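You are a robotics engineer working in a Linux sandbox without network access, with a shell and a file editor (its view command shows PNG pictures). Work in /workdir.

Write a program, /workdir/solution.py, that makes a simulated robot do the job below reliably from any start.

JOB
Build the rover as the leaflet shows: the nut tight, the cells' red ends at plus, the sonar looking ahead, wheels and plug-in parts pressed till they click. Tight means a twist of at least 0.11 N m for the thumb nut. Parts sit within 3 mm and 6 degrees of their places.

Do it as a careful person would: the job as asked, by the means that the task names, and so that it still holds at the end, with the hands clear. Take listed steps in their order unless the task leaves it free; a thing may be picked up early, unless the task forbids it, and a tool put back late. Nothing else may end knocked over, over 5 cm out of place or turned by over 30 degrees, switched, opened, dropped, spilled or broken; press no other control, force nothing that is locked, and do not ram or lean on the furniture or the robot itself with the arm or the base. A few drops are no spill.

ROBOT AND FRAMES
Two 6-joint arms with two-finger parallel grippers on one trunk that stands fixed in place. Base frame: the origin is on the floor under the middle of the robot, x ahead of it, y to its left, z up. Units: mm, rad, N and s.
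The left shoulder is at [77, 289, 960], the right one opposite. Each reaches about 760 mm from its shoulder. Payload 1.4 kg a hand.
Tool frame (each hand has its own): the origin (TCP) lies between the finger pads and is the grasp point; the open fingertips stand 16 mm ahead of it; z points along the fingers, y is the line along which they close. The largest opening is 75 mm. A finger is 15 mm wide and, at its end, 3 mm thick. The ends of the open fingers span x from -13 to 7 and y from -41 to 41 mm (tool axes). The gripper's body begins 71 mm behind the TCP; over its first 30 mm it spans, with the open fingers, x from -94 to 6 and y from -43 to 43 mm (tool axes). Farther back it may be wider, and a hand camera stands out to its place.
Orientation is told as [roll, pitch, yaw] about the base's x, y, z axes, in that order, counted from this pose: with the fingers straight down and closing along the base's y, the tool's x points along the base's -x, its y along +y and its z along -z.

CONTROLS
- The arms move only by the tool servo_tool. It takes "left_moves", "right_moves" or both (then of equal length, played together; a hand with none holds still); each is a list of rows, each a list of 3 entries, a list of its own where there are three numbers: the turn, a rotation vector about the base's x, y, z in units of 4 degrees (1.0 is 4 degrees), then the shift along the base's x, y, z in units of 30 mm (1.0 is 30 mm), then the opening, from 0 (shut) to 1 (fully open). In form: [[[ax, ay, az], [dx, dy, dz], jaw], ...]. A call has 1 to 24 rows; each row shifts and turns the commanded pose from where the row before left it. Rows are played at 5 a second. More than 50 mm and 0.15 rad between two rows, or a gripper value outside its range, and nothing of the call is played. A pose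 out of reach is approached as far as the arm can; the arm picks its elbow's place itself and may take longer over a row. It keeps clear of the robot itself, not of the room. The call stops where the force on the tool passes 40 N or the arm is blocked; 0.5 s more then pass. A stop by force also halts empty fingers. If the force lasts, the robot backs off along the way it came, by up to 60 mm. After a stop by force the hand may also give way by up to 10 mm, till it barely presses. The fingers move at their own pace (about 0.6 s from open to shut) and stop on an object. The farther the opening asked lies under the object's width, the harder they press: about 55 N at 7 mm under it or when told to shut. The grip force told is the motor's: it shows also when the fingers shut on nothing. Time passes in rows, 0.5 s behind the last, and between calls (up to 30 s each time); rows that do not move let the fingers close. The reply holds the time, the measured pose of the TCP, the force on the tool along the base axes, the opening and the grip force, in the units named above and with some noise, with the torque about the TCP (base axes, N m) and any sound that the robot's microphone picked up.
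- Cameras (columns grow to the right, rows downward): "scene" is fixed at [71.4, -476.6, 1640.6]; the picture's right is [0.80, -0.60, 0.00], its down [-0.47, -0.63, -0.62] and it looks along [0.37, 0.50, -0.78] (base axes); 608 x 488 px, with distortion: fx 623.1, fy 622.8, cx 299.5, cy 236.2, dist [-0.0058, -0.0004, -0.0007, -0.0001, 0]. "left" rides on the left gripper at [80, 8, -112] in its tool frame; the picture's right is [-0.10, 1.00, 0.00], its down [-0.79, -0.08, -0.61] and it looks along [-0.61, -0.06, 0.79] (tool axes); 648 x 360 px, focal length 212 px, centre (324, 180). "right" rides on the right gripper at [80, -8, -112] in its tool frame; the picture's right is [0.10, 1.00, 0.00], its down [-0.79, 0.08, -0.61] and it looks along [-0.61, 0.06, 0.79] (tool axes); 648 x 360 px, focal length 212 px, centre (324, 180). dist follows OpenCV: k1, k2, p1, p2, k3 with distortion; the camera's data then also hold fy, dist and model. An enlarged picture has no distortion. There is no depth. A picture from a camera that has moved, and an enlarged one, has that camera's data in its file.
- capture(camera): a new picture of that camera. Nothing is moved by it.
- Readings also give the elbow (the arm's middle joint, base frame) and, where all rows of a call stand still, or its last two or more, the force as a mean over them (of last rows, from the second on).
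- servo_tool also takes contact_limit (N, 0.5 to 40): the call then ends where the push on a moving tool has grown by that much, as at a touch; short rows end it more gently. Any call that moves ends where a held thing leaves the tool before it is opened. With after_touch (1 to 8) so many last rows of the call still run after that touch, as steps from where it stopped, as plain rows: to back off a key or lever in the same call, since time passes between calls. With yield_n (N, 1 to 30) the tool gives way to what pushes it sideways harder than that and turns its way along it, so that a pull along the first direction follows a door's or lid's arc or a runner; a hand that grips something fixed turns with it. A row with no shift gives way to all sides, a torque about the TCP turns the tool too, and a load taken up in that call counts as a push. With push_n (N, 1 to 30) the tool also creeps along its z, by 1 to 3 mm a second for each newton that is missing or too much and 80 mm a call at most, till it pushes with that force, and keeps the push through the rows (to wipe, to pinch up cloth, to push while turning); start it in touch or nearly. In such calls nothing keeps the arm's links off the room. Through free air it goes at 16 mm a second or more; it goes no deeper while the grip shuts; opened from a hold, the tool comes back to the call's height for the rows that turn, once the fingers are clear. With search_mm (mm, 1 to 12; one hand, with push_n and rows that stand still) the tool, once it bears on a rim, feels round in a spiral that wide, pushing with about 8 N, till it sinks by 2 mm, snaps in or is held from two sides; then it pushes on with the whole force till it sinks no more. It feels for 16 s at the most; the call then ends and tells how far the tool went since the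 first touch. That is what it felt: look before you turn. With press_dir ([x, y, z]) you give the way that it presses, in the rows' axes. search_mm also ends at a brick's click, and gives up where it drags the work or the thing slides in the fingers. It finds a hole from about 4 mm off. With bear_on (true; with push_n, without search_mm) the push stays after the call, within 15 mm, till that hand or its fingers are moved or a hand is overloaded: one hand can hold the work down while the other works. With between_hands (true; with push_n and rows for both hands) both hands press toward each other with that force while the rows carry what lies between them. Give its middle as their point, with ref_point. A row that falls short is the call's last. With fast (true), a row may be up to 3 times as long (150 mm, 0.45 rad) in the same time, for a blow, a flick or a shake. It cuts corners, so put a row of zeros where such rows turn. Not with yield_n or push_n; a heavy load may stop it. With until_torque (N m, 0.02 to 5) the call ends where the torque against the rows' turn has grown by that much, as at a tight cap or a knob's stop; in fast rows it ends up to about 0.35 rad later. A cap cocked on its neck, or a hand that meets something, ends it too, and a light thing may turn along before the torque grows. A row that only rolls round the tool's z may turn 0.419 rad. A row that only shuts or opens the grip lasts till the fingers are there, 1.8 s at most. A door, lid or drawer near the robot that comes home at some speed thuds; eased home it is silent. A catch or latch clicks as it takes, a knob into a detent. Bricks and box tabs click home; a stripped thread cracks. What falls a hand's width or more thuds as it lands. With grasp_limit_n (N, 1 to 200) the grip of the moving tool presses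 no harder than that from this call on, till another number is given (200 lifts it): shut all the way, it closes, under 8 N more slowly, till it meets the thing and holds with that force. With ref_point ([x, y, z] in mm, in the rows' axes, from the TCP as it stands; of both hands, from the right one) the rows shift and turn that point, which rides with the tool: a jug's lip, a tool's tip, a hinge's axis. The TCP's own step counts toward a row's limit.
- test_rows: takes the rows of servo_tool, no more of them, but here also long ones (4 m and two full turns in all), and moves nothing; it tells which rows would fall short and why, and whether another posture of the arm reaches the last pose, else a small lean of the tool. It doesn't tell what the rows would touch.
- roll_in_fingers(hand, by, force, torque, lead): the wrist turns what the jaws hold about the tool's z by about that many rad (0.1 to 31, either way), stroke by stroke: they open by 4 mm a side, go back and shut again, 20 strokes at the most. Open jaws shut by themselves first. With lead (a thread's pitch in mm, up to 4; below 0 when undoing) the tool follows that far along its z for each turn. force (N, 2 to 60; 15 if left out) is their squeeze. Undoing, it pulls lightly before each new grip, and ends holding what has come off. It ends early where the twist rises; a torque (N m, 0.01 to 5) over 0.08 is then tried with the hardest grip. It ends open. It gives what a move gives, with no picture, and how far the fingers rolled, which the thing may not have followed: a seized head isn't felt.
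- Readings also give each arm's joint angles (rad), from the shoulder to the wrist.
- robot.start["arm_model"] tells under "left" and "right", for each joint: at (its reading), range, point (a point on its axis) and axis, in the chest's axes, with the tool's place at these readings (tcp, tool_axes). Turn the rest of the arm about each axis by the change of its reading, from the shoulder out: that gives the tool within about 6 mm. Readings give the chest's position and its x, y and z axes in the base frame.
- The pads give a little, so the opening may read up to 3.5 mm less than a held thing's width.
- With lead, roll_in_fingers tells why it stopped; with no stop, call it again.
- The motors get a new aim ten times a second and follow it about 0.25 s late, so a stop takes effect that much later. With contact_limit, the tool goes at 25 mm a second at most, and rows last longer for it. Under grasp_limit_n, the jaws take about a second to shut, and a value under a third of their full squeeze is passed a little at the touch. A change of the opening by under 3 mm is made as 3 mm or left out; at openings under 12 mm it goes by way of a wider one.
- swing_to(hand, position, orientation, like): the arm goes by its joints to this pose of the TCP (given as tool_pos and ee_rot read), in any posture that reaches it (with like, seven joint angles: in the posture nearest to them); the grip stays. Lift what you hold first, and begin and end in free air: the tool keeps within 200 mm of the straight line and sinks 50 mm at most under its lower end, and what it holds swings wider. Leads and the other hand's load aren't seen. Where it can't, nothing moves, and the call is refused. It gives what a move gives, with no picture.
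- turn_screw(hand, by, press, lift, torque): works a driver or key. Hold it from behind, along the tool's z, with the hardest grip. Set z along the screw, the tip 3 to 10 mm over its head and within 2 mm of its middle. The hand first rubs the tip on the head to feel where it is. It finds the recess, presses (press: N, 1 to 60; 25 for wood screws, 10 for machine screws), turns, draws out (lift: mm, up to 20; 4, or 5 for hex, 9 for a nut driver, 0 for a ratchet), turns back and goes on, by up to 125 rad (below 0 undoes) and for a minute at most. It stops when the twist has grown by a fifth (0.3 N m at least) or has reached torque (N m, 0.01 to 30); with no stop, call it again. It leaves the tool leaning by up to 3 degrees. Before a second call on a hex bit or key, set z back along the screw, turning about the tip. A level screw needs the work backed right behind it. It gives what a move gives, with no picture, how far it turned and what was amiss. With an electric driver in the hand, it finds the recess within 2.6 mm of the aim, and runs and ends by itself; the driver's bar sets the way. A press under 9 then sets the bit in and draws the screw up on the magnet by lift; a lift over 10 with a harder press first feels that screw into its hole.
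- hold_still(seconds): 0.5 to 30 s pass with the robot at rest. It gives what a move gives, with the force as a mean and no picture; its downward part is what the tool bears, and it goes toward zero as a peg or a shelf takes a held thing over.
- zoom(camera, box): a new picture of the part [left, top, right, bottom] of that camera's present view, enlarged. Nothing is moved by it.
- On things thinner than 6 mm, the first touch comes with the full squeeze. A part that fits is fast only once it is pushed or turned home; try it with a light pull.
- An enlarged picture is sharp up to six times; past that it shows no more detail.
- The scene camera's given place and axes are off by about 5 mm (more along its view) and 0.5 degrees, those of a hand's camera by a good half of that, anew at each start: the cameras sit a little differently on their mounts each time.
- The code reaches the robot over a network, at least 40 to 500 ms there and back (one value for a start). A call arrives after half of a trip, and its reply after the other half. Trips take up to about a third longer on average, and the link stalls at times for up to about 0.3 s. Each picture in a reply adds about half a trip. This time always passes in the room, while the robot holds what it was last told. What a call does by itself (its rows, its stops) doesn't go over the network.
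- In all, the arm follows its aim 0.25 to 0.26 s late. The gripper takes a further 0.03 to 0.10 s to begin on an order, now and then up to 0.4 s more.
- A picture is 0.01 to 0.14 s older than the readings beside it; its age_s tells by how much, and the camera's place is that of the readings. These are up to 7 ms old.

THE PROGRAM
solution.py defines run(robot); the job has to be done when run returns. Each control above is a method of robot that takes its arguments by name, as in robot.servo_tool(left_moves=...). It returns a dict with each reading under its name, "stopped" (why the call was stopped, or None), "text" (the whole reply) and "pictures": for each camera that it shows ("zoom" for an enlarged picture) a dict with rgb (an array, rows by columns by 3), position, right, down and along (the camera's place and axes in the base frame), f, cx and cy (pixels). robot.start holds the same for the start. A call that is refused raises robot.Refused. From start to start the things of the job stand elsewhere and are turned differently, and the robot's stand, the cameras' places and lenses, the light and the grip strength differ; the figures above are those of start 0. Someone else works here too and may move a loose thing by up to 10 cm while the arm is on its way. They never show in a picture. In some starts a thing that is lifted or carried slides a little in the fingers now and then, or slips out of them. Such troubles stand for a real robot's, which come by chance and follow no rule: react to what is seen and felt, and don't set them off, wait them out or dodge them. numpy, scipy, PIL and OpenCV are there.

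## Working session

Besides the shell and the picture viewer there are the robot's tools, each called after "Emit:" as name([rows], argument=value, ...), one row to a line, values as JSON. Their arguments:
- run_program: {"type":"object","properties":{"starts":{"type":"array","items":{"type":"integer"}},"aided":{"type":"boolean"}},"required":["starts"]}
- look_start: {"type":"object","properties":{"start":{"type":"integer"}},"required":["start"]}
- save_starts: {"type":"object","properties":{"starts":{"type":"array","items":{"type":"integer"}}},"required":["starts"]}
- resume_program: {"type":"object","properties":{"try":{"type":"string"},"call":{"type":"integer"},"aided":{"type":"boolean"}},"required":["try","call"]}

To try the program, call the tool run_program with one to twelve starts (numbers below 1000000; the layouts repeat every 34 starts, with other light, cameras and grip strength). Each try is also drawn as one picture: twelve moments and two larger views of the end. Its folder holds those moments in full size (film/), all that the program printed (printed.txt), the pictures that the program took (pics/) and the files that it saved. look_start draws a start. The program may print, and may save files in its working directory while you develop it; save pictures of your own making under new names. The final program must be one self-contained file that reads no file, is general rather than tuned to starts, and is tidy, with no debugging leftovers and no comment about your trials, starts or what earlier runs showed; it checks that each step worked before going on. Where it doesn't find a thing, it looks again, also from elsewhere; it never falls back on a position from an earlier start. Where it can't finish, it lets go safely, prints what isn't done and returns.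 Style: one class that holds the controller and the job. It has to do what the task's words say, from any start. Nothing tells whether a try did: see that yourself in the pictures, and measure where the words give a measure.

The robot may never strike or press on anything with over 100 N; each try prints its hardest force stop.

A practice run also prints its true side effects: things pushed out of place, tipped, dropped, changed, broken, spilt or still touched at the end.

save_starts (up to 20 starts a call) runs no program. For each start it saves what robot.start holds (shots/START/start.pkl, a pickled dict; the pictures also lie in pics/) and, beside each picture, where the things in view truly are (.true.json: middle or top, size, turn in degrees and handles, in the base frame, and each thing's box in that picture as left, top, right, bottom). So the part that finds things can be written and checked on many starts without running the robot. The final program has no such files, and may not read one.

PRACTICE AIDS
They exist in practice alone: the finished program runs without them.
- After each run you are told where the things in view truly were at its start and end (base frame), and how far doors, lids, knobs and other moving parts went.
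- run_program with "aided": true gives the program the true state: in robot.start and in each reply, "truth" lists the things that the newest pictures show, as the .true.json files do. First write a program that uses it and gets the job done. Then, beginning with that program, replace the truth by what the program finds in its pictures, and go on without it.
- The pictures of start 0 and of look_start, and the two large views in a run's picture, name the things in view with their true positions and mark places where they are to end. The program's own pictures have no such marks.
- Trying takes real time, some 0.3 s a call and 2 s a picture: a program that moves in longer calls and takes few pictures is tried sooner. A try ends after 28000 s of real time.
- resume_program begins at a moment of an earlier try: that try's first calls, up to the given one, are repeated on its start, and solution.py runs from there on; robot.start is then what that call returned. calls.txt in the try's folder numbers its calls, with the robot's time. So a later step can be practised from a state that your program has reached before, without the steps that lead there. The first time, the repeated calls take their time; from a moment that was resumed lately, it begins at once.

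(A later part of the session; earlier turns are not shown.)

View /workdir/tmp/m.png

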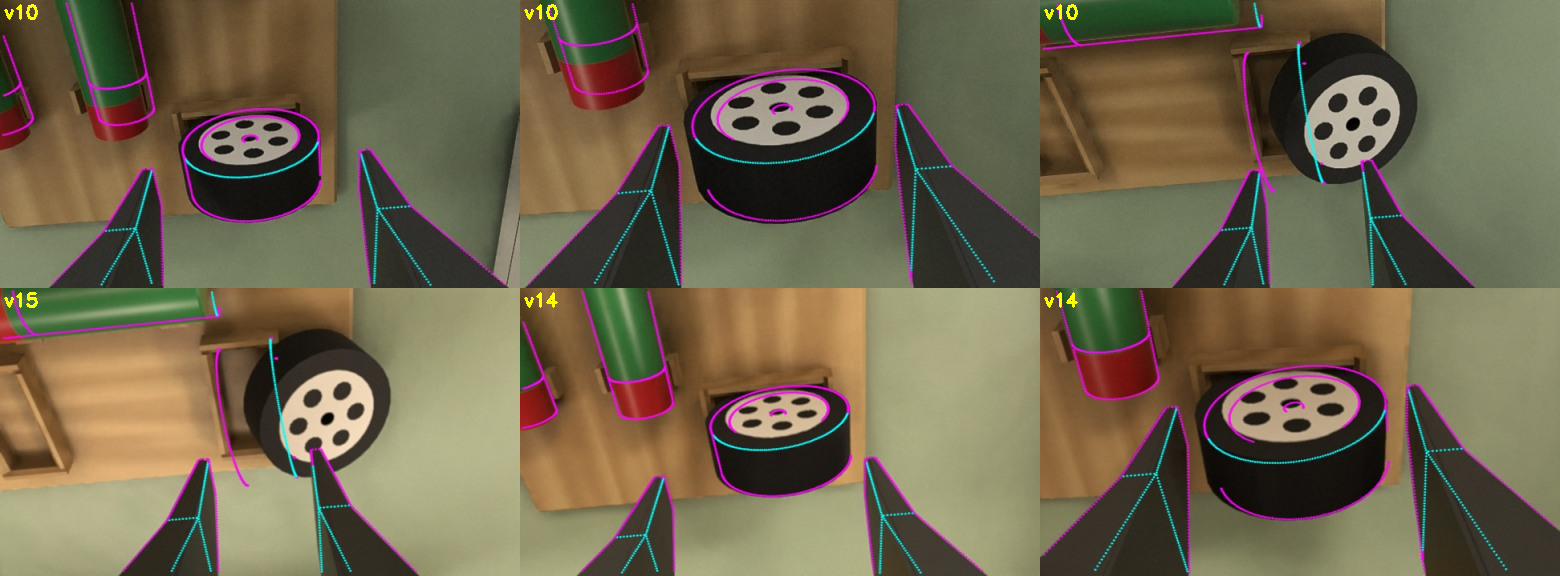

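```bash
cd /workdir; ls; wc -l src/*.py
```

```text
__pycache__
at.py
build.py
calib.py
chk.py
crop.py
dev.py
devbot.py
ed.py
final.py
harness.py
head.txt
kin.py
lg.sh
lib.py
make.py
mock.py
mon.sh
mont.py
pics
plot.py
pm.py
runs
shots
sol_full.py
solution.py
src
start0
t1.py
t10.py
t11.py
t12.py
t13.py
t14.out
t14.py
t15.py
t16.py
t17.py
t18.py
t19.py
t2.py
t20.py
t21.py
t22.py
t23.py
t24.py
t25.py
t26.py
t27.py
t28.py
t29.py
t3.py
t30.py
t31.py
t32.py
t33.py
t34.py
t35.py
t4.py
t40.py
t41.py
t42.py
t43.py
t44.py
t45.py
t5.py
t6.py
t7.py
t8.py
t9.py
tmp
tr.py
x_wheel.py
    68 src/a_geom.py
    78 src/b_shapes.py
   144 src/c_models.py
   170 src/d_vision.py
    52 src/d_wtints.py
   229 src/e_arm.py
   379 src/f_motion.py
   194 src/g_see.py
   165 src/g_survey.py
   117 src/h_plan.py
    95 src/h_station.py
   276 src/i_handle.py
   192 src/j_steps.py
   151 src/k_job.py
  2310 total
```

```bash
cd /workdir; cat src/f_motion.py
```

```text
# ---------------------------------------------------------------- the controller and the job

STIFFNESS = np.array([80e3, 80e3, 80e3, 10e3, 10e3, 10e3])
FRICTION = np.array([[-0.004, -0.025, -0.011, -0.008, -0.010, -0.007], [0.004, 0.020, 0.008, 0.008, 0.010, 0.008]])
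LEADS = np.array([0.175, 0.175, 0.175, 0.48, 0.48, 0.48])
JERKS = np.array([0.003, 0.003, 0.006, 0.002, 0.0013, 0.002])
JOINT_CHOICES = np.array(list(itertools.product((0, 1), repeat=6))[1:])
HEADING, SHOULDER, WRIST = 0, 1, np.arange(6) > 2
SLACK = np.array([-0.0025, -0.0005, -0.0005, -0.0008, -0.0015, -0.0007])
SAG = np.array([0, 0.025, 0.025, 0.011, 0.009, 0])
CHASSIS_SLOTS = np.s_[60:64]
FOLDED = np.array([0.0, -0.1, 1.75, 1.25, 0.0, 0.0])
FULL_OPENING = 75.0
TIGHT = 0.24


class Setback(Exception):
    """A step that did not work and may be tried again."""


class Cramped(Setback):
    """A move that was not begun, as the robot itself is in its way."""


@dataclasses.dataclass(eq=False)
class Part:
    """A part with its pose on the table, its seat on the chassis, or its pose and width between the fingers.

    floor is how high over the table it rests, or None if it does not lie flat on a known level.
    """

    kind: SimpleNamespace
    pose: np.ndarray
    floor: float = None
    seat: np.ndarray = None
    fast: bool = False
    has_clicked: bool = False
    proud: float = 0.0
    ends_told: bool = False
    held: np.ndarray = None
    taken: np.ndarray = None
    width: float = 0.0


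class RoverBuilder:
    """Builds the rover with two soft arms, steering by the cameras on the hands."""

    def __init__(self, robot):
        self.robot, self.reading, self.heard = robot, dict(robot.start), ""
        self.arms = [arm_geometry(robot.start, side) for side in ("left", "right")]
        for k, (arm, side) in enumerate(zip(self.arms, ("left", "right"))):
            arm.side, arm.as_read = side, arm_geometry(robot.start, side)
            arm.joint_slots, arm.mount_slots, arm.base_slots = (np.s_[30 * k + a:30 * k + b] for a, b in ((0, 18), (18, 24), (24, 30)))
            arm.aim, arm.opening, arm.load, arm.trend = read_tool(robot.start, side), FULL_OPENING, None, np.zeros(6)
            arm.lens = picture(robot.start["pictures"][side])
            arm.mount, arm.table_tint = inverse(arm.aim) @ arm.lens.pose, None
            arm.home = FOLDED + (np.sign(arm.root[1]) * 0.75, 0, 0, 0, 0, 0)
        # What is learnt on the way: the errors of each arm's joints, camera and base, then where the chassis lies.
        self.adopt(np.r_[np.tile(np.r_[np.zeros(6), SLACK, SAG, np.zeros(10), -0.013, 0], 2), 500, 0, 740, 0])
        doubts = np.r_[[0.012] * 3, [0.05] * 3, [0.001] * 6, 0.6 * SAG, [3] * 3, [0.005] * 3, [5] * 3, 0.005, 0.007, 0]
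        causes = np.diag(np.r_[doubts, doubts, 100, 100, 20, 1])
        # A wrist that is out of true shows less at the fingertips than its lever would have it.
        causes[[24, 54], [3, 33]] = 250 * doubts[3]
        self.doubt = causes @ causes.T
        self.chassis, self.parts, self.lost_at, self.random = np.eye(4), [], None, np.random.default_rng(0)
        self.ready, self.bearable, self.tries = False, -1.0, 0
        self.ground = np.where(MAP_PLACES[..., 0] > 480, 300, 100).astype(np.float32)
        self.frames = np.zeros(MAP_SHAPE, np.float32)
        self.bare, self.wood, self.board, self.kept_clear = np.zeros((4, *MAP_SHAPE), bool)

    # ------------------------------------------------------------ where the hands are

    def adopt(self, learnt):
        self.learnt = learnt
        for arm in self.arms:
            arm.base = nudged(frame(arm.root), learnt[arm.base_slots]) @ frame(-arm.root)

    def motors(self, arm):
        return arm.zero + arm.signs * np.array(self.reading[arm.side + "_joint angles"])[JOINTS]

    def command(self, arm):
        return solve(arm.as_read, arm.aim)[0]

    def bend(self, arm, angles, trend):
        return bends(arm, angles, trend) @ self.learnt[arm.joint_slots]

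    def joints(self, arm):
        """The true joint angles."""
        motors = self.motors(arm)
        return motors + self.bend(arm, motors, arm.trend)

    def tool(self, arm):
        return links(arm, self.joints(arm))[0]

    def mount(self, arm):
        return nudged(arm.mount, self.learnt[arm.mount_slots])

    def width(self, arm):
        return self.reading[arm.side + "_width"]

    def force(self, arm):
        return np.array(self.reading.get(arm.side + "_mean force", self.reading[arm.side + "_wrist_force"]))

    def table(self):
        return self.learnt[CHASSIS_SLOTS][2]

    def feasible(self, arm, tools):
        """The true joint angles for tool poses, and how many rad they keep from the joints' ends, full stretch and the platform.

        The pose as it truly is has to be within the arm's range as well as the pose as it is read.
        """
        angles = solve(arm, tools)[0]
        both = np.array([angles - self.learnt[arm.joint_slots][:6], solve(arm.as_read, tools)[0]])
        room = np.minimum(both - arm.limits[:, 0], arm.limits[:, 1] - both).min(axis=-1)
        room = np.minimum(room, both[..., 2] - 0.25).min(axis=0)
        near = (room > -0.1) & (tools[..., 0, 3] < PLATFORM[0] + 330)
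        room[near] = np.minimum(room[near], (off_platform(arm.as_read, both[:, near]).min(axis=0) - 18) / 100)
        return angles, room

    # ------------------------------------------------------------ moving

    def note(self, reply):
        self.reading = reply
        self.heard += str(reply.get("heard", ""))

    def clicked(self):
        """Whether something has snapped home in this step, and nothing has popped out since."""
        return self.heard.rfind("snap") > self.heard.rfind("pop")

    def nears_robot(self, arm, commands):
        """Whether a series of commands closes in on the platform or the other arm."""
        other = self.partner(arm)
        gaps = np.minimum(off_platform(arm.as_read, commands),
                          clearance(arm.as_read, commands, other.as_read, np.array([self.motors(other), self.command(other)])))
        return gaps.min() < min(22, gaps[0] - 1)

    def send(self, commands, still=0, **options):
        """Play equally long lists of joint commands, given as (arm, list) pairs, and then rows that stand still."""
        rows, cramped = [], False
        for arm, angles in commands:
            allowed = np.clip(np.reshape(angles, (-1, 6)), arm.limits[:, 0] + 0.03, arm.limits[:, 1] - 0.03)
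            allowed[:, 2] = np.maximum(allowed[:, 2], 0.15)
            aims = [arm.aim, *links(arm.as_read, allowed)[0]]
            rows.append([gap(a, b) for a, b in zip(aims, aims[1:])] + [np.zeros(6)] * still)
            cramped = cramped or self.nears_robot(arm, np.vstack([self.command(arm), allowed]))
        steps = np.array(rows)
        sizes = np.maximum(np.linalg.norm(steps[..., :3], axis=-1) / 48, np.linalg.norm(steps[..., 3:], axis=-1) / 0.145)
        cuts = np.maximum(1, np.ceil(sizes.max(axis=0))).astype(int)
        steps = np.repeat(steps / cuts[:, None], cuts, axis=1)
        for first in range(0, steps.shape[1], 24):
            parts = list(zip((arm for arm, _ in commands), steps[:, first:first + 24]))
            moves = {arm.side + "_moves": [[(s[3:] / np.radians(4)).tolist(), (s[:3] / 30).tolist(), arm.opening / FULL_OPENING]
                                           for s in part] for arm, part in parts}
            # A row that falls short would leave the commanded pose unknown.
            if cramped and "fall short" in self.robot.test_rows(**moves)["text"]:
                self.tell("cramped")
                raise Cramped("the arm would come too near the robot itself")
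            for arm, part in parts:
                arm.aim = functools.reduce(nudged, part, arm.aim)
            self.note(self.robot.servo_tool(**moves, **options))
            if self.reading["stopped"]:
                self.halted([arm for arm, _ in commands], self.reading["stopped"])

    def halted(self, arms, reason):
        """After a stop: let go of whatever is part of the rover, and get clear of it."""
        fixed = [arm for arm in self.arms if arm.opening < self.width(arm) - 3 and (not arm.load or arm.load.seat is not None)]
        for arm in fixed:
            arm.opening, arm.load = min(FULL_OPENING, self.width(arm) + 12), None
        if fixed:
            self.note(self.robot.servo_tool(**{arm.side + "_moves": [[[0, 0, 0], [0, 0, 0], arm.opening / FULL_OPENING]] * 4
                                               for arm in fixed}))
        for arm in arms:
            self.free(arm)
        raise Setback(reason)

    def free(self, arm):
        """After a call that leaves the commanded pose unknown: rise into free air and command a known one."""
        for _ in range(4):
            low = read_tool(self.reading, arm.side)[2, 3]
            rise = [[[0, 0, 0], [0, 0, 0.5], arm.opening / FULL_OPENING]] * 4
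            self.note(self.robot.servo_tool(**{arm.side + "_moves": rise}))
            if read_tool(self.reading, arm.side)[2, 3] > low + 30:
                break
        arm.aim = read_tool(self.reading, arm.side)
        self.swing(arm, self.motors(arm))

    def swing(self, arm, motors):
        """Command joint angles outright. Rows only add to the commanded pose, which so drifts over time."""
        aim = links(arm.as_read, motors)[0]
        orientation = Rotation.from_matrix(aim[:3, :3] @ DOWN).as_euler("xyz")
        try:
            self.note(self.robot.swing_to(hand=arm.side, position=aim[:3, 3].tolist(), orientation=orientation.tolist(),
                                          like=list(self.reading[arm.side + "_joint angles"])))
            arm.aim = aim
        except self.robot.Refused:
            pass

    def eased(self, arm):
        """The command that holds the arm where it is, with no heavy joint about to slip."""
        motors = self.motors(arm)
        return np.clip(self.command(arm), *motors + FRICTION * (2, 0.6, 0.6, 0.8, 2, 2))

    def commands(self, arm, path):
        """Commands that take the joints along a path of true angles, leading each by what its friction needs.

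        The first of them only takes up the friction, so that the joints set off together.
        """
        here, command, result = self.joints(arm), self.eased(arm), []
        for angles in path:
            moving = np.abs(angles - here) > 0.0003
            arm.trend = np.where(moving, np.sign(angles - here), arm.trend)
            for at in [angles] if result else [here, angles]:
                lead = np.where(arm.trend > 0, FRICTION[1], FRICTION[0]) - self.bend(arm, at - self.learnt[arm.joint_slots][:6], arm.trend)
                command = np.where(moving, at + lead, command)
                result.append(command)
            here = np.where(moving, angles, here)
        return result

    def straight(self, arm, goal, step):
        """True joint angles along the straight way to a tool pose, at most step mm apart."""
        start = self.tool(arm)
        way = gap(start, goal)
        n = int(max(np.linalg.norm(way[:3]) / step, np.linalg.norm(way[3:]) / 0.1)) + 1
        return solve(arm, np.array([nudged(start, way * (k + 1) / n) for k in range(n)]))[0]

    def follow(self, arm, path, still=2):
        self.send([(arm, self.commands(arm, path))], still)

    def glide(self, arm, goal, step=12, still=2):
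        self.follow(arm, self.straight(arm, goal, step), still)

    def best_step(self, arm, point, miss, weights, choices):
        """The joint step against a miss at a point. The joints move in jerks, so only those that help are used."""
        effects = choices[:, None] * (weights @ jacobian(arm, self.joints(arm), point))
        normal = effects.transpose(0, 2, 1) @ effects + 80 * np.eye(6)
        steps = -np.linalg.solve(normal, (weights @ miss @ effects)[..., None])[..., 0]
        left = np.sum((weights @ miss + np.einsum("nij,nj->ni", effects, steps)) ** 2, axis=1)
        return steps[np.argmin(left + np.sum((effects * JERKS) ** 2, axis=(1, 2)) + 80 * np.sum(steps ** 2, axis=1))]

    def trim(self, arm, measure, point, ways, mm, along, tries=9, wrist_only=False):
        """Correct a miss at a point of the tool till it is within so many mm beside some ways, and along them.

        The wrist's joints always take a run-up from the same side, so that their friction is the same each time.
        """
        weights, marks, boost = (6 if wrist_only else 32) * np.eye(6), np.full(6, np.nan), np.zeros(6)
        choices = JOINT_CHOICES[:7] if wrist_only else JOINT_CHOICES
        free = np.linalg.pinv(ways) @ ways
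        weights[:3, :3] = np.eye(3) - (1 - min(0.6, mm / along)) * free
        for leeway in np.linspace(1, 2, tries):
            miss = measure() / leeway
            if np.linalg.norm(miss[:3]) > 40:
                self.halted([arm], "the arm does not follow its commands")
            if (np.linalg.norm([miss[:3] - free @ miss[:3], free @ miss[:3], miss[3:]], axis=1) < (mm, along, 0.035)).all():
                return True
            before, miss = self.joints(arm), miss * leeway
            step = self.best_step(arm, carry(self.tool(arm), point), miss, weights, choices)
            fine, wrist = np.abs(step).max() < 0.025, WRIST & (np.abs(step) > 0.0004)
            ends = self.commands(arm, [before + step + np.sign(step) * boost])
            rows = np.linspace(*ends, int(np.linalg.norm(miss[:3]) / 4) + 3)
            if fine:
                fresh = self.motors(arm) + step + FRICTION[1]
                marks = np.where(wrist, np.where(np.isnan(marks), fresh, marks + step), marks)
                run_up = np.c_[[1, 1, 0.3, 0.1, 0]] * (FRICTION[0] - FRICTION[1] - 0.004 - np.maximum(step, 0))
                rows = np.where(wrist, marks + run_up, ends[0] + np.c_[[0, 0, 0.4, 0.8, 1]] * (ends[1] - ends[0]))
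                arm.trend = np.where(wrist, 1.0, arm.trend)
            else:
                marks[:] = np.nan
            self.send([(arm, rows)], 1)
            self.tell("trim", fine, step, self.joints(arm) - before)
            boost = (boost + 0.003) * (~WRIST & (step != 0) & ((self.joints(arm) - before) * step < 0.25 * step ** 2))
        return False

    def settle(self, arm, goal, mm=1.5, along=2.0):
        """Come down to a tool pose by the arm's own readings."""
        if apart(self.tool(arm), goal)[0] > 10:
            self.glide(arm, shifted(goal, 2 * Z), 10)
        self.trim(arm, lambda: gap(goal @ frame(TIP), self.tool(arm) @ frame(TIP)), TIP, [Z], mm, along, 5)

    def arc(self, arm, joint, point, toward):
        """The way that a point goes when one joint alone moves it, which is the steadiest move of the arm."""
        way = unit(jacobian(arm, self.joints(arm), point)[:3, joint])
        return way * np.sign(way @ toward)

    def sweep(self, arm, joint, mm, toward):
        """Move the tool so many mm by one joint alone."""
        angles = self.joints(arm)
        motion = jacobian(arm, angles, self.tool(arm)[:3, 3])[:3, joint]
        step = mm / np.linalg.norm(motion) * np.sign(motion @ toward)
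        self.follow(arm, angles + np.linspace(0, step, 4)[1:, None] * np.eye(6)[joint])

    def grip(self, arm, opening, **options):
        still = 3 if abs(opening - self.width(arm)) < 15 and not options else 6
        arm.opening = float(np.clip(opening, 0, FULL_OPENING))
        self.send([(arm, [])], still, **options)

    def joint_path(self, arm, corners):
        """Joint angles through the corners, spaced so that each is one row from the last."""
        path = []
        for a, b in zip(corners, corners[1:]):
            tools = links(arm, np.linspace(a, b, 9))[0]
            mm, degrees = np.max([apart(p, q) for p, q in zip(tools, tools[1:])], axis=0) * 8
            path += list(np.linspace(a, b, int(max(mm / 40, degrees / 7.5)) + 2)[1:])

    def travel(self, arm, goal, still=2):
        """Go through free air to true joint angles, drawing the arm up and in as far as the things on the way need."""
        other = self.partner(arm)
        if np.abs(self.joints(other) - other.home).max() > 0.15:
            self.route(other, other.home, 0)
        self.route(arm, goal, still)

    def partner(self, arm):
        return self.arms[arm is self.arms[0]]

    def route(self, arm, goal, still):
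        start, heights, other = self.joints(arm), grown(self.heights(), 14), self.partner(arm)
        points = np.vstack(hand_points(max(arm.opening, self.width(arm))))
        if arm.load:
            points = np.vstack([points, carry(arm.load.held, arm.load.kind.shape.corners[::3])])

        def room(path):
            tools, joints, _ = links(arm, path)
            wrists = joints[:, 3:5] - 60 * Z
            return np.min([headroom(heights, tools, points), (wrists[..., 2] - heights[cells_of(wrists)]).min(axis=1),
                           clearance(arm, path, other, self.joints(other)[None]) - 12, off_platform(arm, path) - 12], axis=0)

        def drawn(angles, share):
            return angles + share * (FOLDED - angles) * (0, 1, 1, 1, share, 0)

        enough, best = min(20, room(np.array([start, goal])).min() - 2), None
        for share in (0, 0.1, 0.2, 0.35, 0.5, 0.75, 1):
            path = self.joint_path(arm, [start, drawn(start, share), drawn(goal, share), goal] if share else [start, goal])
            rooms = room(np.vstack([path, (path[1:] + path[:-1]) / 2]))
            mark = min(rooms.min() - enough, np.percentile(rooms, 40) - (20 if len(path) > 4 else enough))
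            if best is None or mark > best[0]:
                best = mark, path
            if mark >= 0:
                break
        self.swing(arm, self.command(arm))
        self.follow(arm, best[1], still)
        if still and np.abs(self.command(arm) - self.motors(arm)).max() > 0.1:
            self.halted([arm], "the arm did not get where it was sent")

    def lift(self, arm, mm, still=0):
        """Rise straight up, as far toward mm as the arm reaches."""
        tool = self.tool(arm)
        goals = np.array([shifted(tool, h * Z) for h in np.linspace(mm, 0.25 * mm, 4)])
        self.glide(arm, goals[np.argmax(self.feasible(arm, goals)[1] > -0.05)], 10, still)

    def pushing(self, arm, angles, point, force):
        """What to add to the commands for the hand to push with a force at a point."""
        return force @ jacobian(arm, angles, point)[:3] / STIFFNESS

    def strength(self, arm, angles, points, way):
        """For postures, the hardest push at a point that can be given for a moment, and the hardest that can be kept up.

        The robot takes itself for blocked where a joint lags too far, or where the tool still does at the end of a call.
        """
        tools, joints, axes = links(arm, angles)
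        per_newton = np.cross(axes, points[..., None, :] - joints) @ way / STIFFNESS
        leads = np.arange(1, 44)[:, None] * per_newton[..., None, :]
        aims = links(arm, angles[..., None, :] + leads)[0]
        brief = (np.abs(leads) < LEADS).all(axis=-1) & (self.feasible(arm, aims)[1] > 0.02)
        lasting = brief & (np.linalg.norm(aims[..., :3, 3] - tools[..., None, :3, 3], axis=-1) < 90)
        return np.logical_and.accumulate([brief, lasting], axis=-1).sum(axis=-1)

    def heights(self, *without):
        """A map of how high things stand."""
        heights = self.ground + np.float32(self.table())
        stamp(heights, CHASSIS, self.chassis)
        for part in self.parts:
            if part not in without and not any(arm.load is part for arm in self.arms):
                stamp(heights, part.kind.shape, self.pose_of(part))
        return heights

    def pose_of(self, part):
        return part.pose if part.seat is None else self.chassis @ part.seat
```

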